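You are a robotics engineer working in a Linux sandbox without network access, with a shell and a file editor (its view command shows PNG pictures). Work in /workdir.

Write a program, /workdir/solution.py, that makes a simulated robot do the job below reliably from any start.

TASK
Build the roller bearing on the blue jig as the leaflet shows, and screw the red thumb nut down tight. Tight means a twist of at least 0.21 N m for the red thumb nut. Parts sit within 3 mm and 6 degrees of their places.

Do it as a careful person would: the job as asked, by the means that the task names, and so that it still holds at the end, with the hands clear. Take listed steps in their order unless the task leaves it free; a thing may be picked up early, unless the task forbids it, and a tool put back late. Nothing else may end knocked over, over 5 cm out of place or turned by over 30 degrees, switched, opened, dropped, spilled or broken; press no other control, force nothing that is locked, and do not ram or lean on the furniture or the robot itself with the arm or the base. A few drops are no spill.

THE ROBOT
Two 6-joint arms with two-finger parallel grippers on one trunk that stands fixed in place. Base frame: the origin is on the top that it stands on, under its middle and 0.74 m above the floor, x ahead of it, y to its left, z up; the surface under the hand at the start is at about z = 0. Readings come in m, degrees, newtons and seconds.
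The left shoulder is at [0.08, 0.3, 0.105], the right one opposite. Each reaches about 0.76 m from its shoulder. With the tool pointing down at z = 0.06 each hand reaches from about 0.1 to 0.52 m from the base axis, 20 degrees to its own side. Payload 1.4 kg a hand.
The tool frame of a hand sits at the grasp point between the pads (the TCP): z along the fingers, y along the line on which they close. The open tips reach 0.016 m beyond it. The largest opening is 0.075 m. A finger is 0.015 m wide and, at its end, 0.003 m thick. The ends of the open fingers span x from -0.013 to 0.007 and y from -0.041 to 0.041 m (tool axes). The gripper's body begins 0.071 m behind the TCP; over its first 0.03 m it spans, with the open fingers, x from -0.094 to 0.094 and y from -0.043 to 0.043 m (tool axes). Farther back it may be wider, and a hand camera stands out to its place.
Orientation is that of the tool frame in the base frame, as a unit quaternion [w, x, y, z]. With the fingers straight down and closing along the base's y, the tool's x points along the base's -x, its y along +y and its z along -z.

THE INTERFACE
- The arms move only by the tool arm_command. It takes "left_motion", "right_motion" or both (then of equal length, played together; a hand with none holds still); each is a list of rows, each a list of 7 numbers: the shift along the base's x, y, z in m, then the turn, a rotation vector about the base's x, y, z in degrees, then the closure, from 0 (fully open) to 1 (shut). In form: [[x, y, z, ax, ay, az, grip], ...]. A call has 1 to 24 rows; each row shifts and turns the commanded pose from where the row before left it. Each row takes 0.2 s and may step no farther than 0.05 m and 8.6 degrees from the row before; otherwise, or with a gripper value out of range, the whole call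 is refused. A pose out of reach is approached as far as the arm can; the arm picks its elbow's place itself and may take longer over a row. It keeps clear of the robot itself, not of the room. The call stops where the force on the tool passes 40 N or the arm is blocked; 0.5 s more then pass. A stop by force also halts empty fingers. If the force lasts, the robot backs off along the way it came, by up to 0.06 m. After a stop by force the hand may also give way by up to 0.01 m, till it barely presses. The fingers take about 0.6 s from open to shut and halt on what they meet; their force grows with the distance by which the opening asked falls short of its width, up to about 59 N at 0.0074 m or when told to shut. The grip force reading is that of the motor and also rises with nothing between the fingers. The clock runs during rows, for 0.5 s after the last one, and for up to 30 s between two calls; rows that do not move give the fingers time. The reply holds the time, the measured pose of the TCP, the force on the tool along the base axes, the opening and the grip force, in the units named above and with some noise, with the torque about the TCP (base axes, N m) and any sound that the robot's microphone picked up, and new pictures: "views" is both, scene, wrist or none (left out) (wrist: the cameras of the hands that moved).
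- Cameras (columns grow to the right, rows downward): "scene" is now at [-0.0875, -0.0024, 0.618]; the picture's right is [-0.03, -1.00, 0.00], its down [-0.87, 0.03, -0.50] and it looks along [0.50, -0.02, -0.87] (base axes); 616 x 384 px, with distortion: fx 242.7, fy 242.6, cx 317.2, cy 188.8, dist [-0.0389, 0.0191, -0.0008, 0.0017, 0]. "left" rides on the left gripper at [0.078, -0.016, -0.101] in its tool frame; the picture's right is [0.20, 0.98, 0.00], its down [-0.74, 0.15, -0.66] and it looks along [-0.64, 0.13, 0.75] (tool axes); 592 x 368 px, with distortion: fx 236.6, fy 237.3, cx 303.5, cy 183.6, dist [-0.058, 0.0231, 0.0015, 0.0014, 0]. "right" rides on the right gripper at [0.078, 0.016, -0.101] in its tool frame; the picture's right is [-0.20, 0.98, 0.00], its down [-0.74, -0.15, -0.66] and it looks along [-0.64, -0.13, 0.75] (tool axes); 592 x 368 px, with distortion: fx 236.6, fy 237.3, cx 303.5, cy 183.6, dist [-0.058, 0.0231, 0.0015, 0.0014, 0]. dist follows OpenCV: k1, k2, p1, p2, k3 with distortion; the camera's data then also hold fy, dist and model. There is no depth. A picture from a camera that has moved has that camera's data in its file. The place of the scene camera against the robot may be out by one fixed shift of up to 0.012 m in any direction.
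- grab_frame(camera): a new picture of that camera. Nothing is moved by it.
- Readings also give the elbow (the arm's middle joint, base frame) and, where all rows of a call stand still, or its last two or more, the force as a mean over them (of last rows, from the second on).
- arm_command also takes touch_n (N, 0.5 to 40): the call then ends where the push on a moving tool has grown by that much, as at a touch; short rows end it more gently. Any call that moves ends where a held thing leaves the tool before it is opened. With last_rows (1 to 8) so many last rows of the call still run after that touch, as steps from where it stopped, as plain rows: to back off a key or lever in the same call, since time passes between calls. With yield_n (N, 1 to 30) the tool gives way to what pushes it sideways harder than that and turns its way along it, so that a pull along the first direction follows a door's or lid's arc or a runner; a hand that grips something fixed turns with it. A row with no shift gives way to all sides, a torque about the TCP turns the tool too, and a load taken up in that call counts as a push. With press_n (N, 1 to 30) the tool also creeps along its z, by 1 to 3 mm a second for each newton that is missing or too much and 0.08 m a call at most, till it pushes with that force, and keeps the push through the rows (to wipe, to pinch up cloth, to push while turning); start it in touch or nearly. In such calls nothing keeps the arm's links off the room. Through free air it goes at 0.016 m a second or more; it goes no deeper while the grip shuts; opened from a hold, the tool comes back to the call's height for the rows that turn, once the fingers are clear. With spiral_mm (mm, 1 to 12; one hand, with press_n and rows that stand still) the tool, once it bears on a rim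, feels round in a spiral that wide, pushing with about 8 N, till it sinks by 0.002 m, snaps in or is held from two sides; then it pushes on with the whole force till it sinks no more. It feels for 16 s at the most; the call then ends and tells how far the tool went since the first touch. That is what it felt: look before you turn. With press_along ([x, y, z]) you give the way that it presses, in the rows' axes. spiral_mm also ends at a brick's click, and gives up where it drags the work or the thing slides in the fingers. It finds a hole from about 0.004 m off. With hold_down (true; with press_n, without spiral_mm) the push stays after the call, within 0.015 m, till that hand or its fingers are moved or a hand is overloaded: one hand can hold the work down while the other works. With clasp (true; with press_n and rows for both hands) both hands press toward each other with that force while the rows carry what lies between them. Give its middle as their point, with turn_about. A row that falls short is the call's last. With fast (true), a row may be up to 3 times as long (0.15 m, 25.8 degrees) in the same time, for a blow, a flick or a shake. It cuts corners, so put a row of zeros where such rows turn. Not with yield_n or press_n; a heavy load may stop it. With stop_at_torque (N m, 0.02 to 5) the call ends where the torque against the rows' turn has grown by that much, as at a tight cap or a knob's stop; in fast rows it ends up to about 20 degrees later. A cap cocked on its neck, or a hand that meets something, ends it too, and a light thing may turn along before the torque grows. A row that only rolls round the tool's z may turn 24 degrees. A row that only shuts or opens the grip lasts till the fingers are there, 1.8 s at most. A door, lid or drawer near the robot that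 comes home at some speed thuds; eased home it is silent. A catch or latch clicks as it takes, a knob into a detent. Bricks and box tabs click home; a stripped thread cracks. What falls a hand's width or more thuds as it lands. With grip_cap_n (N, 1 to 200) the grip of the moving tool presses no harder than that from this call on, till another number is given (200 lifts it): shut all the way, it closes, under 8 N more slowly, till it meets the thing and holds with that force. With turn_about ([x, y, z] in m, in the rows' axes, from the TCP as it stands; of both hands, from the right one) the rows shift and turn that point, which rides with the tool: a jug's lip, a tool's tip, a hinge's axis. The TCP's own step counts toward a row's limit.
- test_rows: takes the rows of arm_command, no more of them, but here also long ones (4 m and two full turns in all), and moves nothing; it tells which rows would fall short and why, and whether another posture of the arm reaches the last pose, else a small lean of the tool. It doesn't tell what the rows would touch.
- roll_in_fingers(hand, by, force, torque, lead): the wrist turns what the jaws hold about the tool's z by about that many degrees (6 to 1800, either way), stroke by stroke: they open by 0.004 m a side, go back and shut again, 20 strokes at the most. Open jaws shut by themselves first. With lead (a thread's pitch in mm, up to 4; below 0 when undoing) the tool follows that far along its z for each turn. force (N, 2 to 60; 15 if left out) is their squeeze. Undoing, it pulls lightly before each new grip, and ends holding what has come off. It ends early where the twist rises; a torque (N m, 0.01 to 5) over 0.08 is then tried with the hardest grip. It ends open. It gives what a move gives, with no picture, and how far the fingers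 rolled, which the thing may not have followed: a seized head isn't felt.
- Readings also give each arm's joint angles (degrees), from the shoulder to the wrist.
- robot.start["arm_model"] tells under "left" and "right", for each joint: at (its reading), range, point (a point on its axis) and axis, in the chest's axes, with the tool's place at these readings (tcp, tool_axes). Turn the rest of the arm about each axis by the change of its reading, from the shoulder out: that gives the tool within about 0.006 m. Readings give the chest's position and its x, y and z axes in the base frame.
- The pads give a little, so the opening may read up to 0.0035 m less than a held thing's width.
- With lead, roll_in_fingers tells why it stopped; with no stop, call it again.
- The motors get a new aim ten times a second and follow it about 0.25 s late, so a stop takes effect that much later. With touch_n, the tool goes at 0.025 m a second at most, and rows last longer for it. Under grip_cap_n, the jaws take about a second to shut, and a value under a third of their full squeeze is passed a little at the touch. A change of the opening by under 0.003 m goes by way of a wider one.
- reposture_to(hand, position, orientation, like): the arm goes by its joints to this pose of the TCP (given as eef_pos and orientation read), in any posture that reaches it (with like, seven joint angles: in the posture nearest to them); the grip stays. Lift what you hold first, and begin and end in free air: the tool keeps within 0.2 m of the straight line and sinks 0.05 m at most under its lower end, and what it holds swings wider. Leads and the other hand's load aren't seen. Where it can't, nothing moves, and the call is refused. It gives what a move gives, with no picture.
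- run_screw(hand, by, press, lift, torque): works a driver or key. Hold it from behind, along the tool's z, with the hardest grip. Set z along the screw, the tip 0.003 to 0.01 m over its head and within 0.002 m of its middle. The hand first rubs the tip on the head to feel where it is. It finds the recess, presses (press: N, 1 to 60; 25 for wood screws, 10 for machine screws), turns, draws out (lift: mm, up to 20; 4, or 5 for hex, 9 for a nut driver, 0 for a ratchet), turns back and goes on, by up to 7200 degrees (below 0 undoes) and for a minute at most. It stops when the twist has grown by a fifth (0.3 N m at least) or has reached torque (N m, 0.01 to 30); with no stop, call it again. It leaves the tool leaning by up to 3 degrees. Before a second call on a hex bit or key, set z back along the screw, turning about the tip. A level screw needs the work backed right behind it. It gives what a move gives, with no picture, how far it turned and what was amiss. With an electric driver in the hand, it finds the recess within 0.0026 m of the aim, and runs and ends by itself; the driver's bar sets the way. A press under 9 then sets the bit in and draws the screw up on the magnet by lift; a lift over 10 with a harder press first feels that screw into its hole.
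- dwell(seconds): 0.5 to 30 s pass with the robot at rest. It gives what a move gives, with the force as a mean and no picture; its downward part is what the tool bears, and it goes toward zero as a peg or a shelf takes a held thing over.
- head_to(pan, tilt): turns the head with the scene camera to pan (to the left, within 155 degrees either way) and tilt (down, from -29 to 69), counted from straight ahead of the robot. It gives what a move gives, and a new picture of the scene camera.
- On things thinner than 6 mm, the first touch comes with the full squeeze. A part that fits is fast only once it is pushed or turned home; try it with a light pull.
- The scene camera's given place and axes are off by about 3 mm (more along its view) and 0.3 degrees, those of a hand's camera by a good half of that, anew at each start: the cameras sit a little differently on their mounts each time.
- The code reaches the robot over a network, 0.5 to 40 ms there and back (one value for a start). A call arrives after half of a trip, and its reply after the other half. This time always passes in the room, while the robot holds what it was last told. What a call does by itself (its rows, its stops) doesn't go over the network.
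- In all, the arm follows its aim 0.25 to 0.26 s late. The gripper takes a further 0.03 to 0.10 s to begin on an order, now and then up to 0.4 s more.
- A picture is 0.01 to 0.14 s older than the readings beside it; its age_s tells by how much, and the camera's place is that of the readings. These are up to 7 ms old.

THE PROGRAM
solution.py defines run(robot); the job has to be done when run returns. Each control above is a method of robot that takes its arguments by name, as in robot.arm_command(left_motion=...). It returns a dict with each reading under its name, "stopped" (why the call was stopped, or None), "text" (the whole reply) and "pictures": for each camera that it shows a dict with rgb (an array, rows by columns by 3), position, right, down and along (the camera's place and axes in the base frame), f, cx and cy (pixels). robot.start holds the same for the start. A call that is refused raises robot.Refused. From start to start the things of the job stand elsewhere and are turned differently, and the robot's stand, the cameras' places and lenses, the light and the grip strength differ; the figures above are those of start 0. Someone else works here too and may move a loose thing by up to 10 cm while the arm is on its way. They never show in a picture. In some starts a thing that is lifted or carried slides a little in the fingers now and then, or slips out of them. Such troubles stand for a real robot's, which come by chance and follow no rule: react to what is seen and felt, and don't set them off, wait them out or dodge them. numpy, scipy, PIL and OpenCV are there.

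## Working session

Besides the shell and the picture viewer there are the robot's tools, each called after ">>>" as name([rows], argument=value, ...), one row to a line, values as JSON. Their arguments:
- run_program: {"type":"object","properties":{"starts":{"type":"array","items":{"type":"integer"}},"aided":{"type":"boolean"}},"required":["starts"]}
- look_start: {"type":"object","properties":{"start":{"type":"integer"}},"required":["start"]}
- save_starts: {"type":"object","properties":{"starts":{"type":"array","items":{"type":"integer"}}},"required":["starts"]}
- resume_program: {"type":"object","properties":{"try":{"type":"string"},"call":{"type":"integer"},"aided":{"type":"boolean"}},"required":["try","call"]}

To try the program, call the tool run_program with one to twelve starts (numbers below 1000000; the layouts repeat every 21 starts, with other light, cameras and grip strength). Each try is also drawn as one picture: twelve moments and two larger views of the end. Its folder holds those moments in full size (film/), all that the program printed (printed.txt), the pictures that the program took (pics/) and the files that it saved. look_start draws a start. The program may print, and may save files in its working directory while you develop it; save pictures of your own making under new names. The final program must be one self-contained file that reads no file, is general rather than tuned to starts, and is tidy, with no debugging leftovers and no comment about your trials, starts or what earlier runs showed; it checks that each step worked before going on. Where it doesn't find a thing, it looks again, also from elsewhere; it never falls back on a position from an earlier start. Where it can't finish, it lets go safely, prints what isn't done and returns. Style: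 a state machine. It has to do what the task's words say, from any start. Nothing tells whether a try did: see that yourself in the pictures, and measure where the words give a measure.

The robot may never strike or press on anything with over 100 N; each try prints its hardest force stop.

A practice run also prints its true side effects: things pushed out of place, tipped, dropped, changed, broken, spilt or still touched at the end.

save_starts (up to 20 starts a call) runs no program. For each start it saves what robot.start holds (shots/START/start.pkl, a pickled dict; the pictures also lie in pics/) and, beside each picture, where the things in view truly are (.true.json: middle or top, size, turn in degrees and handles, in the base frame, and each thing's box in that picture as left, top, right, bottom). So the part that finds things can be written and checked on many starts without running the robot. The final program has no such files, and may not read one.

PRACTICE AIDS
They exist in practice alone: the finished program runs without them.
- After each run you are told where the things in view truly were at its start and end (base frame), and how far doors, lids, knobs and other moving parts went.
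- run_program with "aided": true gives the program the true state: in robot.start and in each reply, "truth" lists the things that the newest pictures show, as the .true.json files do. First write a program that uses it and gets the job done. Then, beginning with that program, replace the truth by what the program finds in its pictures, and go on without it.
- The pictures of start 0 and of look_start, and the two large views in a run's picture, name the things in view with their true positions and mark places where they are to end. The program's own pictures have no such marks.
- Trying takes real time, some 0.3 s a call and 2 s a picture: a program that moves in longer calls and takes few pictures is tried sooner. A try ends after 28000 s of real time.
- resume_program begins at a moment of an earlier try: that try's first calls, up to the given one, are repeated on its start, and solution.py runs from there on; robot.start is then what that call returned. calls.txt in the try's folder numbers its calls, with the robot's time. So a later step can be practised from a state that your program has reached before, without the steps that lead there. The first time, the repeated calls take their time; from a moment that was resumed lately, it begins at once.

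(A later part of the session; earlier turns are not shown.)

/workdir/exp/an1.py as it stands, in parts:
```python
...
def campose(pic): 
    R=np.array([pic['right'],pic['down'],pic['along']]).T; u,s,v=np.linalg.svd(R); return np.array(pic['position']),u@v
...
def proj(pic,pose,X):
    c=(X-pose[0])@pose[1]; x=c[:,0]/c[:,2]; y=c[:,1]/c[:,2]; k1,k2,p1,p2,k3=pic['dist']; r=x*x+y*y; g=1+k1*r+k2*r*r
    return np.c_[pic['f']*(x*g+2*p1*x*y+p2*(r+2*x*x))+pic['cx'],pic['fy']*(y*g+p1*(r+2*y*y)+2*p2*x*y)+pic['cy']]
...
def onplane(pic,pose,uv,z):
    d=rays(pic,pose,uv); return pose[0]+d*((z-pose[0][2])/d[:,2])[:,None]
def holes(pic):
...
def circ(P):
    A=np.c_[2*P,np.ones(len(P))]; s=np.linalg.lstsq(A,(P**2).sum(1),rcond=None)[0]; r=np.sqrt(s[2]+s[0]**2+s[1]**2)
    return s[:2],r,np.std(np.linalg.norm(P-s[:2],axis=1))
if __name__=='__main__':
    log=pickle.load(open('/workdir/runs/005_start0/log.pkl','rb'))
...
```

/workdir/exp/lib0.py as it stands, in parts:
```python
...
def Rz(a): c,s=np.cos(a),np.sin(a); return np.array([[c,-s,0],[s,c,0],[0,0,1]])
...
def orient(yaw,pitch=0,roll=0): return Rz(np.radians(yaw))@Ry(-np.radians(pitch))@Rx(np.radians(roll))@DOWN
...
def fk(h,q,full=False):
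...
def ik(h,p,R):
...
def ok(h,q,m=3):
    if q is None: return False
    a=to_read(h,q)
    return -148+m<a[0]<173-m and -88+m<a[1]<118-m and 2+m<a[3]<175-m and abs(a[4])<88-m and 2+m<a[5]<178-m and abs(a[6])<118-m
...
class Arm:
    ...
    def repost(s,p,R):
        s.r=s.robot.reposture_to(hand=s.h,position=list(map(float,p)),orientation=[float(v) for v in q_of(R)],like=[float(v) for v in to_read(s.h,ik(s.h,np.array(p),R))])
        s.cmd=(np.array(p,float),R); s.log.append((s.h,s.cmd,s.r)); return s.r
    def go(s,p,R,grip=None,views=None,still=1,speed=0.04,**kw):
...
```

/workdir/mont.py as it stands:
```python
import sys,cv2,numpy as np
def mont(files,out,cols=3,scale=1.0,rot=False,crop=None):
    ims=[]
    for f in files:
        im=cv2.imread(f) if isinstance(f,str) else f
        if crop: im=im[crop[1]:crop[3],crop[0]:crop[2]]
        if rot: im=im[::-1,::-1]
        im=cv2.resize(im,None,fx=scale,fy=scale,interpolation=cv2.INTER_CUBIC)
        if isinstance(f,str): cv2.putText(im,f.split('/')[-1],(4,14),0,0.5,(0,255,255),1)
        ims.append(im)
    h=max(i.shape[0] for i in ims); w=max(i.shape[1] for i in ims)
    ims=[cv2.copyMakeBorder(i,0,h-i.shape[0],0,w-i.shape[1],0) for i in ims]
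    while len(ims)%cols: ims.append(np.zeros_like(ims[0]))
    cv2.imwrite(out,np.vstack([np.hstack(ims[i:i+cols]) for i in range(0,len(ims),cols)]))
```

View /workdir/v/a.png

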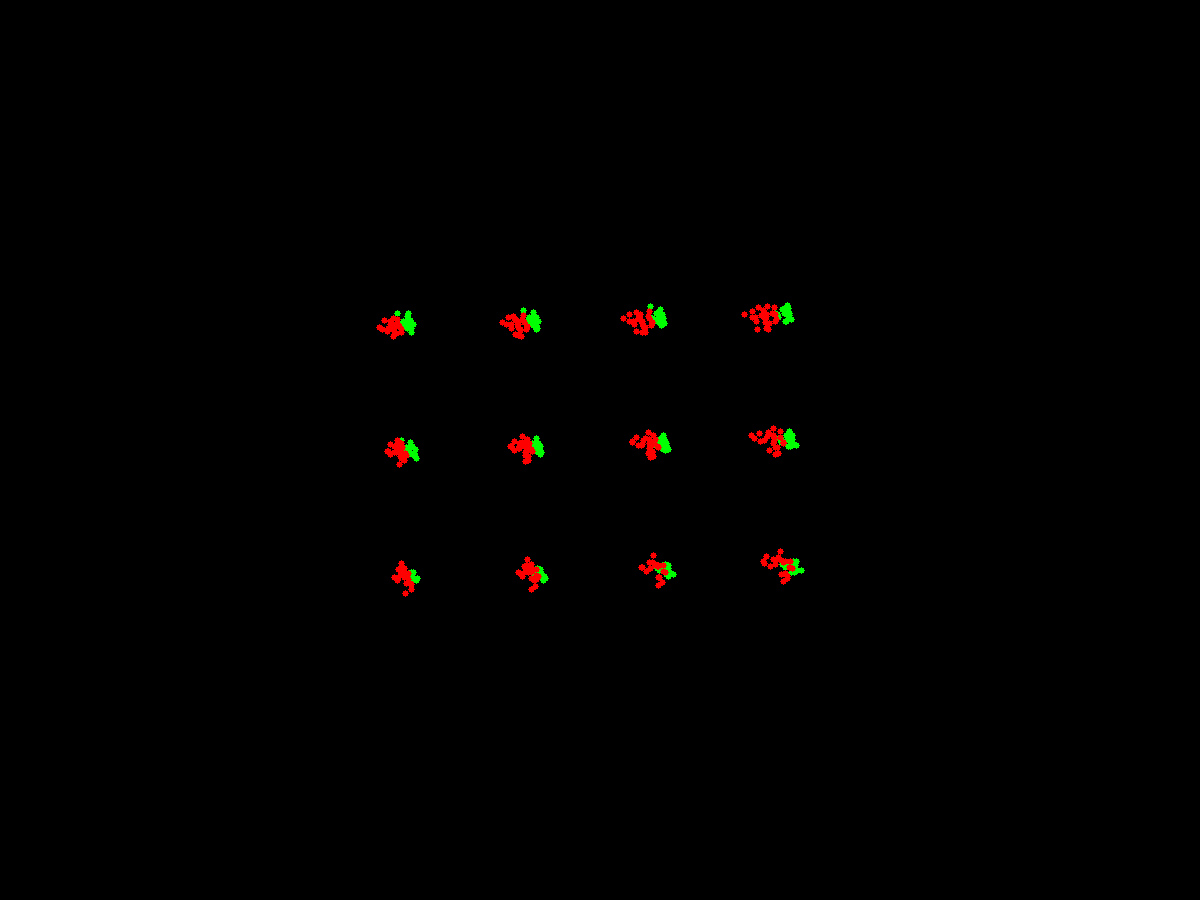

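```bash
cd /workdir; cat > exp/an2.py <<'EOF'
import sys; sys.path.insert(0,'/workdir/exp')
from an1 import *
log=pickle.load(open('/workdir/runs/005_start0/log.pkl','rb'))
V=[(h,r,c) for h,c,r in log if r['pictures']]
G=np.array([[i,j] for i in(-1,0,1) for j in (-1.5,-.5,.5,1.5)])
def grid(x,y,a,pitch,z): return np.c_[(G*pitch)@Rz(a)[:2,:2].T+[x,y],np.full(12,z)]
g0=grid(0.252,-0.147,np.radians(1.5),0.042,0.012)
D=[]
for h,r,cmd in V:
    pic=r['pictures'][h]; H=holes(pic); pose=campose(pic); ids=[];uv=[];rads=[]
    for e in H:
        c,rad,sd=circ(onplane(pic,pose,e,0.012)[:,:2]); d=np.linalg.norm(g0[:,:2]-c,axis=1)
        if d.min()<0.012 and sd<0.0005: ids.append(d.argmin()); uv.append(proj(pic,pose,np.array([[*c,0.012]]))[0]); rads.append(rad)
    if len(ids)>=6: D.append((h,pic,pose,np.array(ids),np.array(uv),r,cmd))
print(len(D),np.mean(rads))
MT={'left':(np.array([77.286,-16.2172,-100.1125])/1e3,np.array([0.2019,-0.7385,-0.6433,0.9794,0.1524,0.1324,0.0002,-0.6568,0.7541]).reshape(3,3)),
'right':(np.array([77.7795,16.0055,-101.0992])/1e3,np.array([-0.2039,-0.7382,-0.643,0.979,-0.1535,-0.1342,0.0004,-0.6569,0.754]).reshape(3,3))}
def tool(h,pose):
    u,s,v=np.linalg.svd(MT[h][1]); R=pose[1]@(u@v).T; return pose[0]-R@MT[h][0],R
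out=[]
for h,pic,pose,ids,uv,r,cmd in D:
    def f(x): return (proj(pic,(pose[0]+x[:3],Rot.from_rotvec(x[3:]).as_matrix()@pose[1]),g0[ids])-uv).ravel()
    s=least_squares(f,np.zeros(6),x_scale=0.01); x=s.x
    tp=(pose[0]+x[:3],Rot.from_rotvec(x[3:]).as_matrix()@pose[1])
    q=ik(h,*tool(h,pose)); qt=ik(h,*tool(h,tp))
    print(h[0],len(ids),'rms %.2f'%np.sqrt(np.mean(s.fun**2)),'dtcp',((tool(h,tp)[0]-tool(h,pose)[0])*1e3).round(1),'rot',np.degrees(x[3:]).round(2),'dq',np.degrees(qt-q).round(2),'lag',np.degrees(q-ik(h,*cmd)).round(1))
pickle.dump(D,open('/workdir/exp/D.pkl','wb'))
EOF
python3 exp/an2.py
```

```text
48 0.007699354350735887
r 9 rms 0.04 dtcp [-0.5  2.6  0.4] rot [ 0.52 -0.22  0.13] dq [ 0.34 -0.15  0.11 -0.4   0.2   0.27] lag [-0.5  0.9 -1.2  1.2  0.7 -1. ]
r 12 rms 0.03 dtcp [0.1 0.7 0.4] rot [ 0.08 -0.16 -0.26] dq [ 0.12 -0.07 -0.03 -0.1  -0.12  0.37] lag [-0.4 -0.7  1.3 -0.9 -0.9  0.9]
r 11 rms 0.04 dtcp [0.2 0.3 0.4] rot [-0.1  -0.02 -0.25] dq [ 0.05  0.06 -0.17  0.13 -0.12  0.28] lag [-0.4 -0.7 -0.7  1.  -0.6  0.8]
r 12 rms 0.04 dtcp [-1.   1.5 -0.6] rot [ 0.56 -0.42  0.1 ] dq [ 0.38 -0.45  0.57 -0.71 -0.08  0.29] lag [-0.3 -1.   1.2 -0.8  1.  -1.2]
r 11 rms 0.03 dtcp [0.1 3.9 0.3] rot [ 0.23 -0.81  0.26] dq [ 0.73 -0.07 -0.12 -0.5  -0.34  0.5 ] lag [ 0.1 -1.2  1.4 -0.9 -0.7 -1.1]
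r 7 rms 0.02 dtcp [-0.1  1.4  0. ] rot [ 0.04  0.05 -0.19] dq [ 0.16  0.27 -0.28  0.03  0.01  0.35] lag [-0.4  0.9 -0.7  0.8 -0.4  1. ]
r 9 rms 0.02 dtcp [2.5 2.4 0.8] rot [-0.07  0.22  0.04] dq [ 0.25  0.91 -1.1   0.32  0.02  0.22] lag [-0.1 -0.8  1.  -0.4 -1.   0.7]
r 7 rms 0.03 dtcp [1.4 1.  0.7] rot [0.09 0.15 0.05] dq [-0.07  0.45 -0.6   0.26  0.16 -0.11] lag [-0.5 -0.8 -0.7  0.8  0.9 -1.4]
r 11 rms 0.04 dtcp [-1.   2.5  0.5] rot [0.47 0.01 0.54] dq [ 0.31 -0.05  0.01 -0.25  0.43 -0.09] lag [ 0.   0.7 -0.9  1.   0.8 -1.3]
r 11 rms 0.03 dtcp [-0.9  1.1 -0.3] rot [ 0.58 -0.26  0.11] dq [ 0.25 -0.47  0.5  -0.6   0.08  0.16] lag [-0.2 -0.9  1.4 -0.9  0.7 -1.1]
r 8 rms 0.04 dtcp [ 1.1  3.  -0.4] rot [ 0.43 -0.45 -0.32] dq [ 0.18  0.19 -0.23 -0.5  -0.03  0.51] lag [-0.5 -0.8  1.2 -0.7  0.9  1. ]
r 11 rms 0.03 dtcp [ 1.2  3.2 -0.5] rot [ 0.61 -0.77  0.04] dq [ 0.37 -0.15  0.17 -0.85 -0.18  0.37] lag [-0.4  0.8 -0.5 -0.9  0.9 -1.2]
r 11 rms 0.03 dtcp [-0.1  1.3 -0.1] rot [-0.2  -0.33  0.04] dq [ 0.46  0.09 -0.13 -0.1  -0.38  0.41] lag [ 0.2  1.1  1.  -0.5 -0.7  0.7]
r 8 rms 0.02 dtcp [-2.4  1.5  0.6] rot [0.56 0.08 0.23] dq [ 0.28 -0.42  0.33 -0.25  0.39  0.2 ] lag [-0.6  0.  -1.   1.2  1.  -1.2]
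r 6 rms 0.02 dtcp [-0.   1.5 -0.4] rot [0.64 0.22 0.31] dq [-0.2  -0.03  0.12 -0.34  0.78 -0.22] lag [-0.5  0.6 -0.2  1.   1.  -1.1]
r 12 rms 0.04 dtcp [0.1 1.3 0.2] rot [ 0.53 -0.11  0.1 ] dq [-0.01 -0.21  0.15 -0.39  0.32 -0.04] lag [-0.4 -0.8  1.5 -0.9  0.6 -1.1]
r 8 rms 0.05 dtcp [1.1 2.4 0.2] rot [-0.11 -0.26  0.07] dq [ 0.35  0.41 -0.53 -0.05 -0.25  0.3 ] lag [ 0.3 -1.   1.5 -0.9 -0.8  1. ]
r 10 rms 0.03 dtcp [2.2 2.4 0.7] rot [ 0.22 -0.04  0.28] dq [ 0.25  0.54 -0.6  -0.05  0.2  -0.  ] lag [ 0.3  0.5 -0.7  0.8 -0.8 -0.8]
r 10 rms 0.04 dtcp [2.6 2.1 0.2] rot [ 0.5  -0.   -0.26] dq [-0.17  0.51 -0.49 -0.26  0.44  0.12] lag [-0.3  0.6  1.2 -0.6  0.5  1. ]
r 12 rms 0.03 dtcp [-0.7  0.5 -0.3] rot [ 0.49 -0.14  0.12] dq [ 0.1  -0.45  0.45 -0.48  0.15  0.01] lag [-0.5 -0.7 -0.5  0.5  0.9 -1.2]
r 10 rms 0.04 dtcp [0.  3.1 0.3] rot [ 0.36 -0.41  0.4 ] dq [ 0.54 -0.07  0.06 -0.5   0.    0.15] lag [ 0.1  0.8 -1.   0.9 -0.5 -1.4]
r 8 rms 0.05 dtcp [0.2 4.1 0.8] rot [ 0.14 -0.04  0.18] dq [ 0.59  0.39 -0.63  0.12  0.06  0.41] lag [ 0.1 -0.7  0.8 -0.5  0.6 -0.9]
l 10 rms 0.04 dtcp [-3.1  0.8  1.5] rot [-0.58 -2.02 -0.4 ] dq [-0.98 -2.12  2.59 -2.07  1.47 -0.22] lag [ 0.  -0.9  0.9  1.1  0.3 -0.5]
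l 10 rms 0.03 dtcp [-4.  -0.1 -0.9] rot [ 0.   -1.36 -0.33] dq [-0.98 -1.19  2.24 -1.43  1.33 -0.49] lag [ 0.3 -1.3  1.  -0.9 -0.8  0.9]
l 11 rms 0.03 dtcp [-3.1  0.4 -1.6] rot [-0.27 -2.11 -0.43] dq [-1.01 -1.92  3.29 -2.63  1.81 -0.19] lag [-0.4  2.  -1.3  1.2  0.7 -0.8]
l 11 rms 0.04 dtcp [-2.2 -1.   0.9] rot [-0.57 -1.7  -0.57] dq [-0.81 -1.58  2.28 -2.12  1.13 -0.07] lag [-0.5  1.7 -1.   0.8  0.5 -0.9]
l 10 rms 0.03 dtcp [-1.9  0.5  1.9] rot [-0.58 -2.23 -0.54] dq [-0.75 -2.34  3.25 -2.69  1.43  0.17] lag [-0.2 -0.2  0.5 -0.5  0.6  1.1]
l 10 rms 0.03 dtcp [0.2 1.5 1.6] rot [-0.48 -2.06 -0.14] dq [-0.45 -1.84  2.49 -2.21  1.44  0.11] lag [ 0.3  1.7 -1.1  1.   0.4 -0.9]
l 9 rms 0.05 dtcp [-3.1 -1.5  0.4] rot [-0.65 -1.06 -0.39] dq [-0.84 -1.    1.36 -1.29  0.74 -0.45] lag [ 0.3 -0.7  0.4 -0.3 -0.9  0.8]
l 11 rms 0.06 dtcp [-3.4 -0.6  0.4] rot [-0.18 -1.82 -0.32] dq [-1.31 -0.99  1.27 -1.08  1.8  -0.57] lag [ 0.4  1.3 -0.9  0.9  0.6  0.8]
l 12 rms 0.04 dtcp [-3. -2.  2.] rot [-0.69 -1.93 -0.46] dq [-1.17 -1.48  1.83 -1.92  1.5  -0.29] lag [-0.4 -1.1  1.2 -0.9  0.7 -1. ]
l 11 rms 0.03 dtcp [-4.6 -1.3 -0.4] rot [-0.45 -1.58 -0.37] dq [-1.25 -1.2   1.71 -1.49  1.35 -0.75] lag [ 0.5 -1.1  0.9 -0.8 -0.9  1.1]
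l 9 rms 0.03 dtcp [-4.4 -0.9  0.1] rot [-0.14 -1.46 -0.23] dq [-1.26 -0.82  1.23 -0.89  1.49 -0.77] lag [ 0.4  1.5 -0.9  1.1 -0.8 -0.7]
l 8 rms 0.01 dtcp [-2.5  0.1  0.9] rot [-0.25 -2.23 -0.29] dq [-0.98 -2.3   3.86 -2.81  1.99  0.09] lag [-0.3 -0.9  0.3 -0.3  0.8 -1. ]
l 12 rms 0.03 dtcp [-4.   0.1 -0.1] rot [-0.19 -2.   -0.46] dq [-1.24 -1.57  2.24 -1.76  1.85 -0.25] lag [-0.1  1.3 -0.7  0.8 -0.6  0.9]
l 11 rms 0.03 dtcp [-4.2  0.2 -0.7] rot [-0.62 -2.2  -0.6 ] dq [-1.04 -2.31  3.41 -2.84  1.57 -0.23] lag [-0.4 -0.9  0.7 -0.4  0.8  0.7]
l 12 rms 0.05 dtcp [-0.2  1.5 -0.3] rot [-0.6  -2.3   0.07] dq [-0.66 -1.87  2.54 -2.44  1.78 -0.15] lag [ 0.4  1.6 -1.2  1.2  0.7 -0.7]
l 10 rms 0.04 dtcp [-5.7 -1.3 -0.8] rot [ 0.05 -1.36 -0.31] dq [-1.41 -0.39  0.84 -0.48  1.47 -0.95] lag [ 0.5 -0.9  0.8 -0.6 -1.1  0.9]
l 12 rms 0.04 dtcp [-2.8 -2.1 -0.2] rot [-0.72 -1.97 -0.46] dq [-1.1  -1.78  2.71 -2.62  1.43 -0.38] lag [-0.4  1.3  1.1 -0.9  0.8 -0.8]
l 9 rms 0.02 dtcp [ 0.9  1.  -0.2] rot [-0.5  -2.21 -0.24] dq [-0.51 -1.67  2.87 -2.53  1.72  0.51] lag [ 0.3 -1.2 -0.5  0.9 -0.8  1. ]
l 12 rms 0.03 dtcp [-3.1  0.1 -0.9] rot [ 0.03 -1.7  -0.27] dq [-0.96 -1.23  2.31 -1.62  1.71 -0.27] lag [ 0.4 -1.2  0.9 -0.6 -1.   0.9]
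l 8 rms 0.04 dtcp [-1.1 -2.8 -1.1] rot [-1.18 -1.86 -0.49] dq [-0.76 -1.74  2.55 -2.93  0.82 -0.33] lag [-0.3  1.8 -1.1 -0.6  0.7 -0.7]
l 10 rms 0.03 dtcp [ 0.   0.1 -0. ] rot [-0.64 -1.47 -0.48] dq [-0.4  -1.7   2.9  -2.41  1.01  0.26] lag [ 0.2 -1.2  0.7  1.2 -0.8  0.9]
l 7 rms 0.03 dtcp [-4.1 -1.1 -1.6] rot [-0.17 -1.75 -0.39] dq [-1.32 -0.7   1.31 -1.26  1.75 -0.6 ] lag [ 0.4  1.7 -1.2  1.  -0.9  1.1]
l 12 rms 0.04 dtcp [-2.   1.8 -0.5] rot [-0.38 -2.16 -0.21] dq [-0.68 -2.51  3.96 -2.96  1.66 -0.19] lag [-0.  -1.3  1.4 -0.9  0.9 -0.1]
l 11 rms 0.03 dtcp [ 1.2 -0.3 -0.2] rot [-0.45 -2.01 -0.06] dq [-0.52 -1.26  2.29 -2.27  1.69  0.12] lag [ 0.5  2.1 -1.6  1.3  0.6 -0.8]
l 11 rms 0.04 dtcp [-3.5 -0.7  0.8] rot [-0.37 -1.85 -0.7 ] dq [-1.03 -1.67  2.56 -2.11  1.47  0.14] lag [-0.3  1.8 -1.2 -0.8 -0.4  0.8]
l 11 rms 0.02 dtcp [-2.   1.8  0.3] rot [-0.05 -2.03 -0.3 ] dq [-0.86 -1.68  2.6  -1.86  1.88  0.14] lag [ 0.5 -1.1  0.8  1.4 -0.8  0.8]
```

```bash
cd /workdir; cat > exp/an3.py <<'EOF'
import sys; sys.path.insert(0,'/workdir/exp')
from an1 import *
src=open('/workdir/exp/an2.py').read()
exec(src[src.index('G=np'):src.index('D=[]')]); exec(src[src.index('MT='):src.index('out=[]')])
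D=pickle.load(open('/workdir/exp/D.pkl','rb'))
def grav(h,q):
    t,R,P,A=fk(h,q,True)
    coms=[(P[1]+P[2])/2,(P[2]+P[3])/2,(P[3]+P[4])/2,P[4]+R@[0,0,0.02],P[4]+R@[0.015,0,0.08]]; m=[1.4,1.0,0.45,0.4,0.8]
    tau=np.zeros(6)
    for j in range(1,6):
        for k in range(j-1,5): tau[j]+=A[j]@np.cross(coms[k]-P[j],[0,0,-9.81*m[k]])
    return tau
E=[]
for h,pic,pose,ids,uv,r,cmd in D:
    q=ik(h,*tool(h,pose)); lag=np.degrees(q-ik(h,*cmd))/[0.4,1.1,1.1,0.9,0.8,1]
    E.append((h,pic,q,ids,uv,np.clip(lag,-1,1),grav(h,q)))
def fit(use):
    def un(x): return x[:5],{'left':x[5:41],'right':x[41:77]}
    def cam(h,a,q,lag,g):
        qq=q+np.radians(a[:6]+use[0]*a[6:12]*g+use[1]*a[12:18]*lag+use[2]*a[24:30]*np.tanh(g/0.05))
        t,R=fk(h,qq); u,s,v=np.linalg.svd(MT[h][1])
        return t+R@(MT[h][0]+a[18:21]/1e3),R@Rot.from_rotvec(np.radians(a[21:24])).as_matrix()@u@v
    def f(x):
        t,A=un(x); g=grid(t[0],t[1],t[2],t[3],t[4]); o=[]
        for h,pic,q,ids,uv,lag,gr in E: o.append((proj(pic,cam(h,A[h],q,lag,gr),g[ids])-uv).ravel())
        w=np.r_[[.05]*18,[.2]*3,[1]*3,[.05]*12]
        return np.concatenate(o+[A['left']*w,A['right']*w])
    x0=np.r_[0.252,-0.147,0.026,0.042,0.012,np.zeros(72)]
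    s=least_squares(f,x0,x_scale='jac'); t,A=un(s.x)
    k=0; rr={'left':[],'right':[]}
    for e in E: n=len(e[3])*2; rr[e[0]].append(s.fun[k:k+n]); k+=n
    print(use,t,{h:np.sqrt(np.mean(np.concatenate(v)**2)).round(3) for h,v in rr.items()})
    for h in A: print(h,A[h][:30].reshape(5,6).round(2))
print(np.array([e[6] for e in E])[::6].round(2))
for use in ((0,0,0),(1,0,0),(0,1,0),(1,1,0),(1,0,1),(1,1,1)): fit(use)
EOF
python3 exp/an3.py
```

```text
[[ 0.    4.34  5.66  0.35  0.07 -0.02]
 [ 0.    5.26  5.31  0.02 -0.16  0.  ]
 [ 0.    4.7   5.24 -0.06 -0.14 -0.02]
 [ 0.    3.8   5.34  0.06  0.03  0.  ]
 [ 0.   10.55  5.56  0.26  0.1   0.02]
 [ 0.    8.24  5.69  0.41 -0.   -0.02]
 [ 0.    8.28  5.72  0.43  0.16  0.02]
 [ 0.   10.86  5.44  0.19 -0.03 -0.01]]
(0, 0, 0) [ 0.2486 -0.1512 -0.0085  0.0422  0.016 ] {'left': np.float64(0.884), 'right': np.float64(0.615)}
left [[-0.63  0.01  0.05 -1.01  0.06  2.1 ]
 [ 0.   -0.    0.    0.    0.    0.  ]
 [-0.   -0.    0.    0.    0.   -0.  ]
 [ 2.85  0.51 -3.99 -0.01 -0.54 -0.07]
 [ 0.   -0.    0.    0.    0.    0.  ]]
right [[-0.43 -0.46  0.45 -0.    0.24  1.52]
 [ 0.    0.   -0.    0.    0.    0.  ]
 [ 0.   -0.    0.   -0.   -0.   -0.  ]
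 [ 1.09  0.36 -5.44  0.26 -0.15 -0.01]
 [ 0.    0.    0.    0.    0.    0.  ]]
(1, 0, 0) [ 0.2488 -0.1504 -0.0071  0.0423  0.012 ] {'left': np.float64(0.862), 'right': np.float64(0.532)}
left [[-0.53 -0.29 -2.2  -0.67  0.    2.09]
 [-0.    0.02  0.4  -0.26  1.47  0.98]
 [-0.   -0.   -0.   -0.   -0.    0.  ]
 [ 3.62  0.56  0.05  0.03 -0.49 -0.08]
 [-0.    0.    0.   -0.   -0.    0.  ]]
right [[-0.29 -0.46  1.17 -0.1   0.23  1.55]
 [-0.   -0.   -0.15  0.75  0.66  5.64]
 [ 0.    0.   -0.   -0.    0.   -0.  ]
 [ 2.24  0.18 -1.    0.21 -0.27  0.01]
 [ 0.    0.    0.    0.    0.    0.  ]]
(0, 1, 0) [ 0.2491 -0.1521 -0.0122  0.042   0.0168] {'left': np.float64(0.418), 'right': np.float64(0.383)}
left [[-0.74  0.56 -0.51 -0.91  0.08  2.15]
 [ 0.   -0.   -0.    0.   -0.    0.  ]
 [ 0.2   0.05  0.01  0.06  0.12  0.15]
 [ 1.65  0.56 -5.04 -0.08 -0.45 -0.06]
 [-0.   -0.    0.    0.   -0.   -0.  ]]
right [[-0.62 -0.42  0.23  0.24  0.29  1.43]
 [-0.    0.   -0.   -0.    0.   -0.  ]
 [ 0.22 -0.05  0.08  0.14  0.09  0.09]
 [ 0.77 -0.62 -4.37  0.03 -0.21  0.06]
 [ 0.    0.    0.    0.    0.    0.  ]]
(1, 1, 0) [ 0.2488 -0.1528 -0.0138  0.0418  0.0147] {'left': np.float64(0.408), 'right': np.float64(0.346)}
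left [[-0.79  0.66 -1.13 -1.15  0.04  2.17]
 [-0.    0.01  0.13  0.02 -0.05  0.54]
 [ 0.21  0.07  0.03  0.05  0.12  0.14]
 [ 1.19  0.5  -4.45 -0.1  -0.39 -0.05]
 [-0.   -0.    0.    0.    0.    0.  ]]
right [[-0.67 -1.24  0.63  0.02  0.25  1.45]
 [ 0.    0.09 -0.    0.47  0.59  1.42]
 [ 0.22 -0.02  0.05  0.08  0.11  0.13]
 [ 0.54 -0.8  -2.07 -0.03 -0.15  0.08]
 [ 0.    0.    0.    0.    0.    0.  ]]
(1, 0, 1) [ 0.2488 -0.1501 -0.0068  0.0423  0.0127] {'left': np.float64(0.856), 'right': np.float64(0.419)}
left [[-0.5  -0.3  -0.81 -0.86 -0.01  2.09]
 [ 0.    0.04  0.34 -0.36  1.39 -4.22]
 [-0.   -0.   -0.   -0.    0.   -0.  ]
 [ 3.39  0.45 -0.86  0.02 -0.41 -0.07]
 [-0.   -0.3  -0.81  0.08 -0.01  0.34]]
right [[-0.31 -0.18 -0.24  0.08  0.32  1.52]
 [ 0.    0.    0.11  0.03  1.98 -0.31]
 [-0.    0.    0.    0.    0.   -0.  ]
 [ 2.49  0.37 -1.4   0.28 -0.33  0.  ]
 [ 0.   -0.18 -0.24  0.13 -0.19  0.31]]
(1, 1, 1) [ 0.2489 -0.1521 -0.0131  0.0418  0.0154] {'left': np.float64(0.401), 'right': np.float64(0.234)}
left [[-0.74  0.14 -0.29 -1.24  0.05  2.17]
 [ 0.    0.03  0.07 -0.02  0.26 -2.9 ]
 [ 0.21  0.05  0.01  0.05  0.12  0.15]
 [ 0.99  0.48 -4.61 -0.1  -0.32 -0.05]
 [-0.    0.14 -0.29  0.07 -0.03  0.23]]
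right [[-0.63 -0.73 -0.41  0.01  0.32  1.52]
 [ 0.    0.14  0.25 -0.15  0.22  0.09]
 [ 0.22  0.07  0.06  0.07  0.1   0.15]
 [ 0.32 -0.17 -2.28  0.19 -0.13  0.02]
 [ 0.   -0.73 -0.41  0.13  0.04  0.06]]
```

```bash
cd /workdir; cat > exp/e2.py <<'EOF'
def run(robot):
    log=[]
    a=Arm(robot,'right',log); b=Arm(robot,'left',log)
    def look(arm,tgt,yaw,pitch,z,back,roll=0,grip=0):
        d=Rz(np.radians(yaw))[:,0]
        p=np.array([*tgt,z])+d*back
        R=orient(yaw,pitch,roll)
        if not ok(arm.h,ik(arm.h,p,R)): print('no',tgt,yaw,pitch); return
        up=np.array([0,0,max(0,0.11-z)])
        arm.go(arm.cmd[0]*[1,1,0]+[0,0,max(0.11,arm.cmd[0][2])],arm.cmd[1],still=0); arm.go(p+up,R,still=0,grip=grip); arm.go(p,R,views='wrist',still=2); print(len(log),arm.h,tgt,yaw,pitch,z)
    b.repost([0.38,0.29,0.13],orient(0))
    for yaw in(-40,0,40):
        look(b,(0.299,0.31),yaw,0,0.055,0.03)
    look(b,(0.299,0.31),0,25,0.055,0.0)
    look(b,(0.299,0.31),0,-25,0.065,0.01)
    look(b,(0.414,0.465),20,0,0.065,0.02); look(b,(0.414,0.465),20,30,0.065,0.0); look(b,(0.414,0.465),20,-20,0.07,0.02)
    look(b,(0.192,0.403),40,0,0.085,0.07); look(b,(0.192,0.403),90,-15,0.05,0.03);look(b,(0.192,0.403),20,-30,0.05,0.03)
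    look(b,(0.157,0.18),-50,0,0.085,0.07); look(b,(0.157,0.18),-50,-25,0.06,0.02); look(b,(0.157,0.18),-110,0,0.06,0.04)
    look(b,(0.275,0.075),-45,0,0.1,0.03); look(b,(0.275,0.075),-45,30,0.1,0.0); look(b,(0.275,0.075),-100,0,0.12,0.03); look(b,(0.275,0.075),10,0,0.14,0.03)
    look(b,(0.41,0.102),-30,0,0.04,0.0); look(b,(0.41,0.102),-30,20,0.04,0.0)
    look(b,(0.286,0.178),-30,0,0.05,0.0); look(b,(0.286,0.178),-30,0,0.05,0.0,grip=0.6);look(b,(0.286,0.178),-30,0,0.05,0.0,grip=1)
    b.go([0.40,0.2,0.2],orient(0,40),grip=0)
    for y in (0.2,0.12,0.04):
        b.go([0.505,y,0.19],orient(0,25),views='wrist')
    b.go([0.40,0.25,0.15],orient(0,0))
    a.repost([0.38,-0.29,0.13],orient(0))
    look(a,(0.347,-0.283),0,0,0.04,0.0); look(a,(0.347,-0.283),0,35,0.04,0.0);look(a,(0.347,-0.283),0,-25,0.045,0.0)
    pickle.dump(log,open('log.pkl','wb'))
EOF
cat exp/lib0.py exp/e2.py > solution.py
```

```text
(no output)
```

>>> run_program(starts=[0])

```text
start 0: the program ran to its end; ended at 89 s after 66 calls; force stops 0; side effects: none; picture: runs/006_start0/film.png
truly, at the start (base frame, m): bearing roller middle [0.371, 0.034, 0.013], turned -11.0 degrees; bearing roller middle [0.405, -0.027, 0.013], turned 166.0 degrees; bearing roller middle [0.161, -0.002, 0.013], turned 150.0 degrees; bearing roller middle [0.151, -0.265, 0.013], turned 159.0 degrees; bearing roller middle [0.386, -0.158, 0.013], turned 7.0 degrees; bearing roller middle [0.286, 0.178, 0.013], turned -119.0 degrees; bearing roller middle [0.143, -0.141, 0.013], turned 156.0 degrees; bearing roller middle [0.356, -0.216, 0.013], turned -36.0 degrees; bearing roller middle [0.521, -0.222, 0.013], turned 149.0 degrees; bearing roller middle [0.12, -0.034, 0.013], turned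 118.0 degrees; bearing roller middle [0.264, -0.31, 0.013], turned -114.0 degrees; bearing roller middle [0.119, 0.108, 0.013], turned -142.0 degrees; ribbed inner ring middle [0.157, 0.18, 0.016], turned 170.0 degrees; brass cage middle [0.299, 0.31, 0.013], turned 5.0 degrees; wide outer ring middle [0.414, 0.465, 0.018], turned -38.0 degrees; clamp disc middle [0.41, 0.102, 0.005], turned -79.0 degrees
truly, at the end (base frame, m): bearing roller middle [0.371, 0.034, 0.013], turned -11.0 degrees; bearing roller middle [0.405, -0.027, 0.013], turned 166.0 degrees; bearing roller middle [0.161, -0.002, 0.013], turned 150.0 degrees; bearing roller middle [0.151, -0.265, 0.013], turned 159.0 degrees; bearing roller middle [0.386, -0.158, 0.013], turned 7.0 degrees; bearing roller middle [0.286, 0.178, 0.013], turned -119.0 degrees; bearing roller middle [0.143, -0.141, 0.013], turned 156.0 degrees; bearing roller middle [0.356, -0.216, 0.013], turned -36.0 degrees; bearing roller middle [0.521, -0.222, 0.013], turned 149.0 degrees; bearing roller middle [0.12, -0.034, 0.013], turned 118.0 degrees; bearing roller middle [0.264, -0.31, 0.013], turned -114.0 degrees; bearing roller middle [0.119, 0.108, 0.013], turned -142.0 degrees; ribbed inner ring middle [0.157, 0.18, 0.016], turned 170.0 degrees; brass cage middle [0.299, 0.31, 0.013], turned 5.0 degrees; wide outer ring middle [0.414, 0.465, 0.018], turned -38.0 degrees; clamp disc middle [0.41, 0.102, 0.005], turned -79.0 degrees
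4 left (0.299, 0.31) -40 0 0.055
7 left (0.299, 0.31) 0 0 0.055
10 left (0.299, 0.31) 40 0 0.055
13 left (0.299, 0.31) 0 25 0.055
skip [0.309 0.31  0.11 ] [-1.5949 27.0881  0.     83.6968 94.2065 90.6739 -1.4455]
15 left (0.299, 0.31) 0 -25 0.065
skip [0.309 0.31  0.11 ] [-1.5949 27.0881  0.     83.6968 94.2065 90.6739 -1.4455]
skip [0.4328 0.4718 0.11  ] [-24.2882  45.9689   0.      43.6081  90.423   90.      -4.2882]
16 left (0.414, 0.465) 20 0 0.065
skip [0.4328 0.4718 0.11  ] [-24.2882  45.9689   0.      43.6081  90.423   90.      -4.2882]
18 left (0.414, 0.465) 20 30 0.065
no (0.414, 0.465) 20 -20
21 left (0.192, 0.403) 40 0 0.085
24 left (0.192, 0.403) 90 -15 0.05
skip [0.2202 0.4133 0.11  ] [-29.4422  19.0102   0.      98.1092  92.5433  94.705   -8.1957]
26 left (0.192, 0.403) 20 -30 0.05
skip [0.2202 0.4133 0.11  ] [-29.4422  19.0102   0.      98.1092  92.5433  94.705   -8.1957]
28 left (0.157, 0.18) -50 0 0.085
skip [0.1699 0.1647 0.11  ] [ 50.5697  10.8236   0.     105.5576  88.6177  89.7592   0.5163]
30 left (0.157, 0.18) -50 -25 0.06
skip [0.1699 0.1647 0.11  ] [ 50.5697  10.8236   0.     105.5576  88.6177  89.7592   0.5163]
32 left (0.157, 0.18) -110 0 0.06
35 left (0.275, 0.075) -45 0 0.1
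38 left (0.275, 0.075) -45 30 0.1
41 left (0.275, 0.075) -100 0 0.12
44 left (0.275, 0.075) 10 0 0.14
skip [0.41  0.102 0.11 ] [29.547  42.7427  0.     49.2566 88.0007 90.     -0.453 ]
46 left (0.41, 0.102) -30 0 0.04
skip [0.41  0.102 0.11 ] [29.547  42.7427  0.     49.2566 88.0007 90.     -0.453 ]
48 left (0.41, 0.102) -30 20 0.04
51 left (0.286, 0.178) -30 0 0.05
54 left (0.286, 0.178) -30 0 0.05
57 left (0.286, 0.178) -30 0 0.05
skip [0.505 0.12  0.19 ] [23.4684 49.5243  0.     17.4691 89.8485 99.6893 21.4787]
skip [0.505 0.04  0.19 ] None
skip [0.4  0.25 0.15] [ 7.4187 27.0457  0.     65.2425 87.7117 90.      7.4187]
63 right (0.347, -0.283) 0 0 0.04
66 right (0.347, -0.283) 0 35 0.04
no (0.347, -0.283) 0 -25
```

```bash
cd /workdir; python3 - <<'EOF'
import sys; sys.path.insert(0,'/workdir/exp')
from an1 import *
from mont import mont
log=pickle.load(open('/workdir/runs/006_start0/log.pkl','rb'))
def crop(i,X,half,out=470):
    h,c,r=log[i-1]; pic=r['pictures'][h]; pose=campose(pic); uv=proj(pic,pose,np.array([X]))[0]; s=out/(2*half*pic['f']/((X-pose[0])@pose[1][:,2]))
    M=np.array([[-s,0,out/2+s*uv[0]],[0,-s,out/2+s*uv[1]]]); im=cv2.warpAffine(pic['rgb'][...,::-1].copy(),M,(out,out),flags=cv2.INTER_CUBIC); cv2.putText(im,str(i),(4,16),0,0.6,(0,255,255),1); return im
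L=[crop(i,[0.299,0.31,0.015],0.055) for i in (7,10,13,15)]+[crop(i,[0.414,0.465,0.02],0.065) for i in (16,18)]+[crop(i,[0.192,0.403,0.007],0.042) for i in (24,26)]+[crop(i,[0.157,0.18,0.015],0.042) for i in (30,32)]+[crop(i,[0.275,0.075,0.05],0.045) for i in (35,38)]
mont(L,'v/a.png',4)
L=[crop(i,[0.41,0.102,0.005],0.036) for i in (46,48)]+[crop(i,[0.286,0.178,0.025],0.045) for i in (54,57)]+[crop(i,[0.347,-0.283,0.005],0.03) for i in (63,66)]
h,c,r=log[58]; 
for h,c,r in log[57:61]:
    if r['pictures']: im=r['pictures'][h]['rgb'][::-1,::-1,::-1]
L+=[cv2.resize(im[120:368,50:298],(470,470),interpolation=cv2.INTER_CUBIC),cv2.resize(im[120:368,280:528],(470,470),interpolation=cv2.INTER_CUBIC)]
mont(L,'v/b.png',4)
EOF
```

```text
(no output)
```

View /workdir/v/a.png

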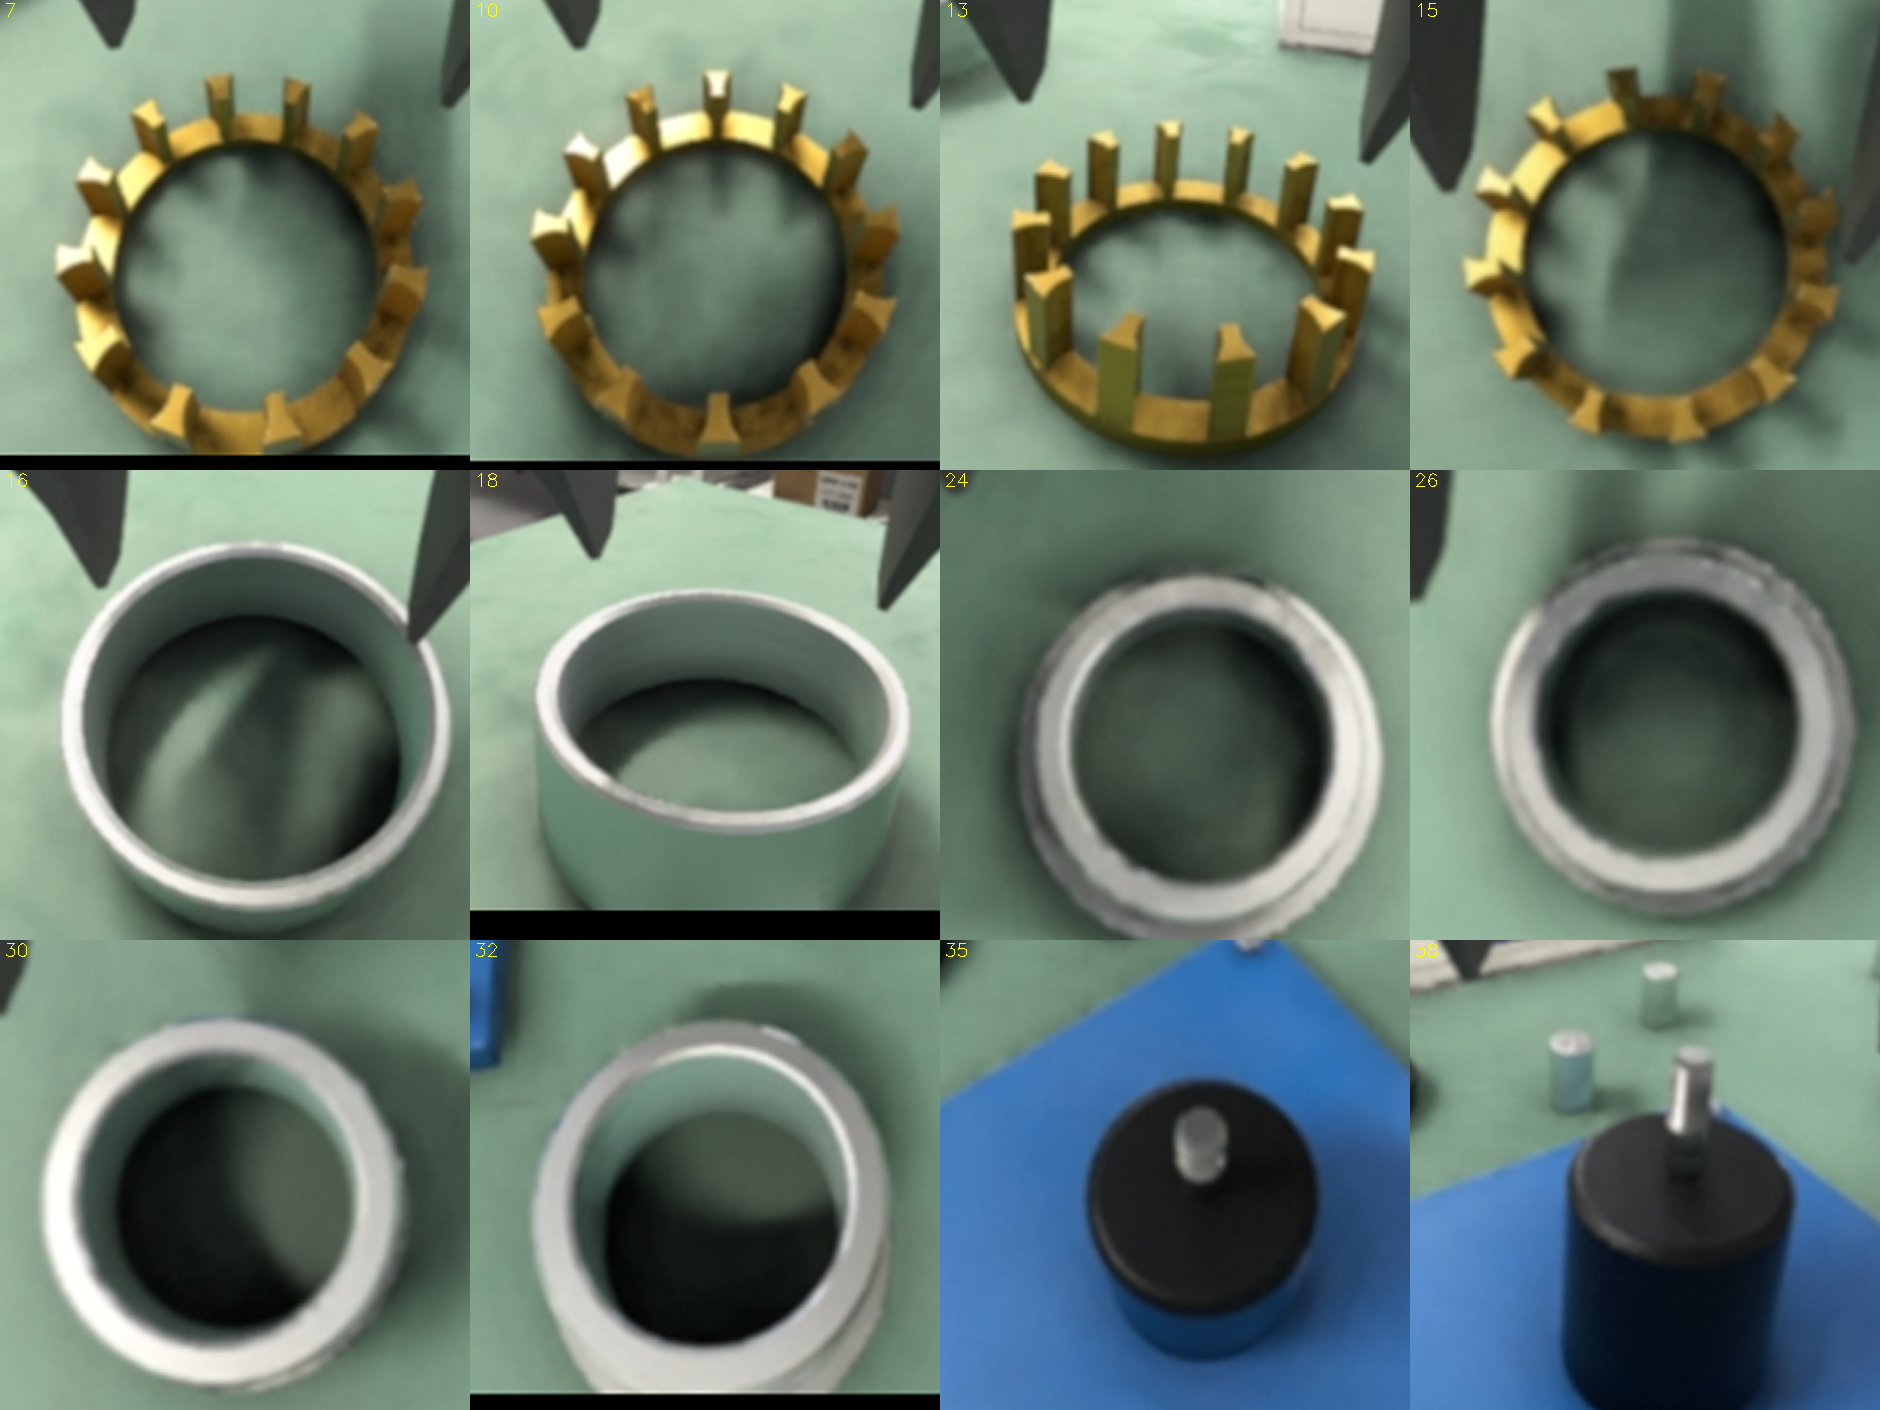

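View /workdir/v/b.png

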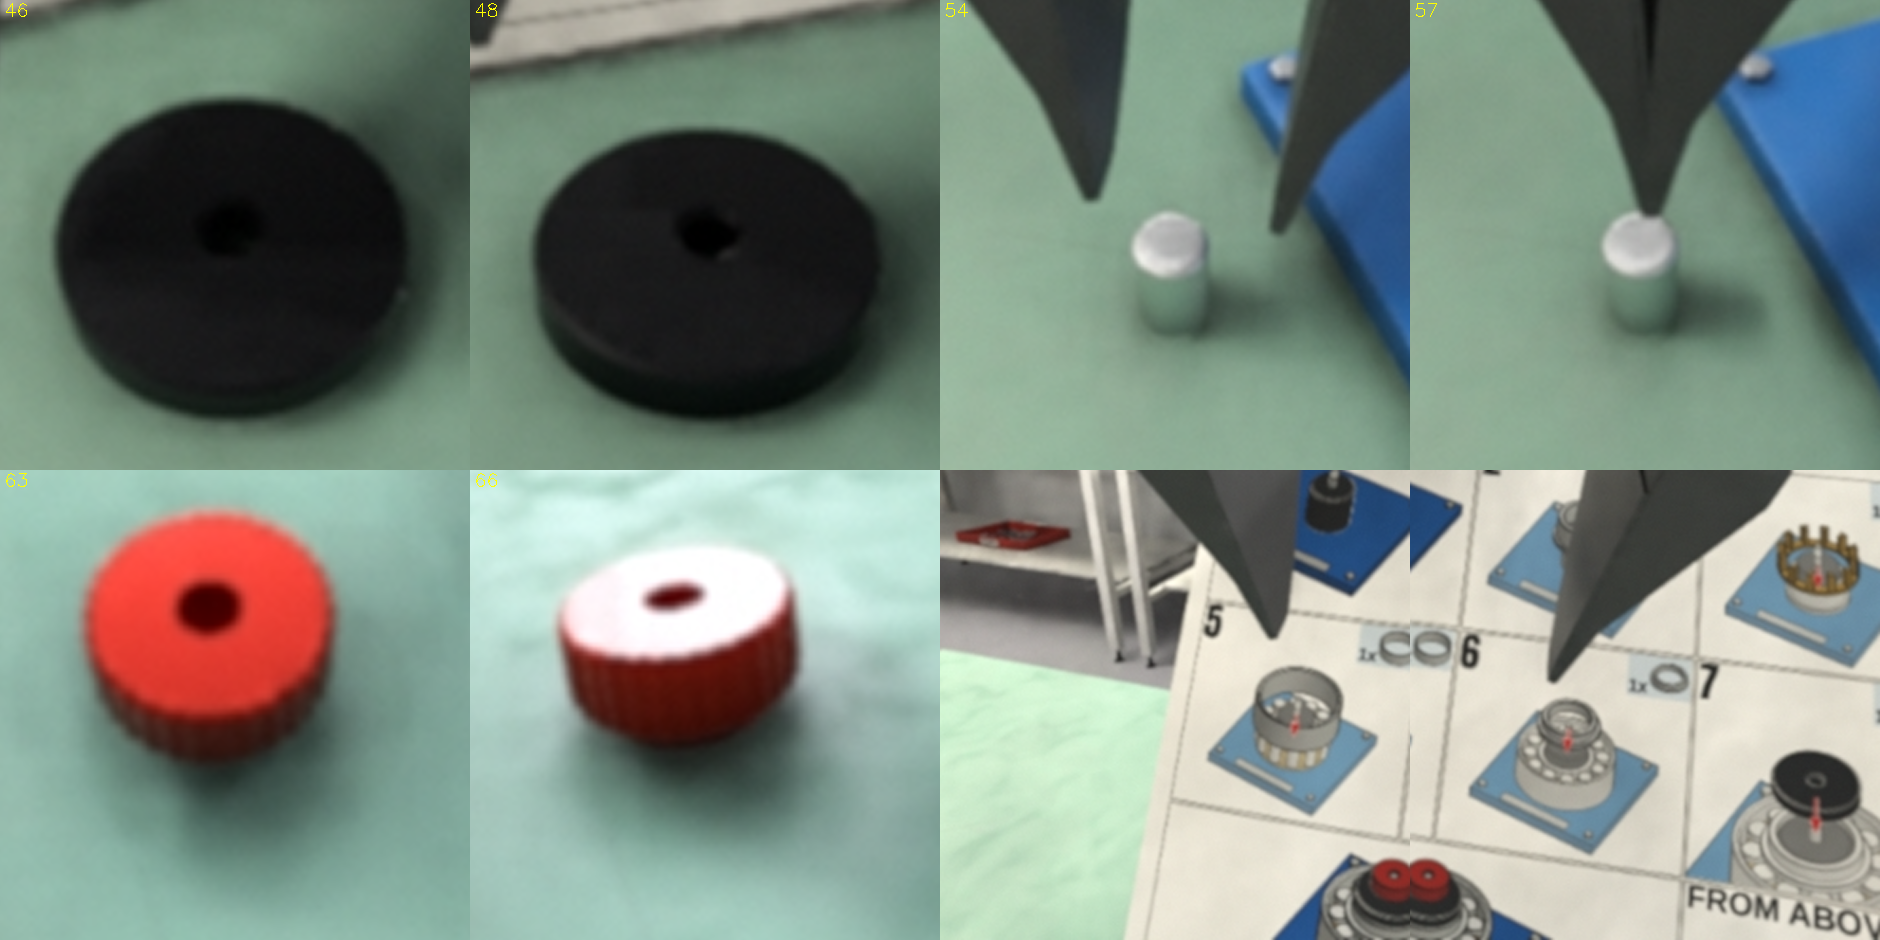

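```bash
cd /workdir; cat > exp/an4.py <<'EOF'
import sys; sys.path.insert(0,'/workdir/exp')
from an1 import *
from mont import mont
src=open('/workdir/exp/an2.py').read()
exec(src[src.index('G=np'):src.index('D=[]')])
D=pickle.load(open('/workdir/exp/D.pkl','rb'))
g0=grid(0.2488,-0.152,-0.012,0.042,0.0)   # z=0 is the tray's top
P=[]
for h,pic,pose,ids,uv,r,cmd in D:
    def mk(x): return (pose[0]+x[:3],Rot.from_rotvec(x[3:]).as_matrix()@pose[1])
    s=least_squares(lambda x:(proj(pic,mk(x),g0[ids])-uv).ravel(),np.zeros(6),x_scale=0.01); P.append((pic,mk(s.x),len(ids)))
def rect(pic,pose,c,half,z,n=450):
    t=np.linspace(-half,half,n); X,Y=np.meshgrid(c[0]-t,c[1]-t,indexing='ij'); W=np.c_[X.ravel(),Y.ravel(),np.full(n*n,z)]
    uv=proj(pic,pose,W).reshape(n,n,2).astype(np.float32); uv[((W-pose[0])@pose[1][:,2]).reshape(n,n)<0.04]=-9
    return cv2.remap(pic['rgb'][...,::-1].copy(),uv[...,0],uv[...,1],cv2.INTER_CUBIC,borderValue=0)
if __name__=='__main__':
    L=[]
    for z in (0.0,-0.003,-0.006):
        S=np.array([rect(p,po,(0.27,0.075),0.1,z,600) for p,po,n in P if n>=10]).astype(float); S[S.sum(-1)==0]=np.nan
        L.append(np.nan_to_num(np.nanmedian(S,0)).astype(np.uint8))
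    mont(L,'v/a.png',3)
    pickle.dump(P,open('exp/P.pkl','wb'))
EOF
python3 exp/an4.py 2>/dev/null
```

```text
(no output)
```

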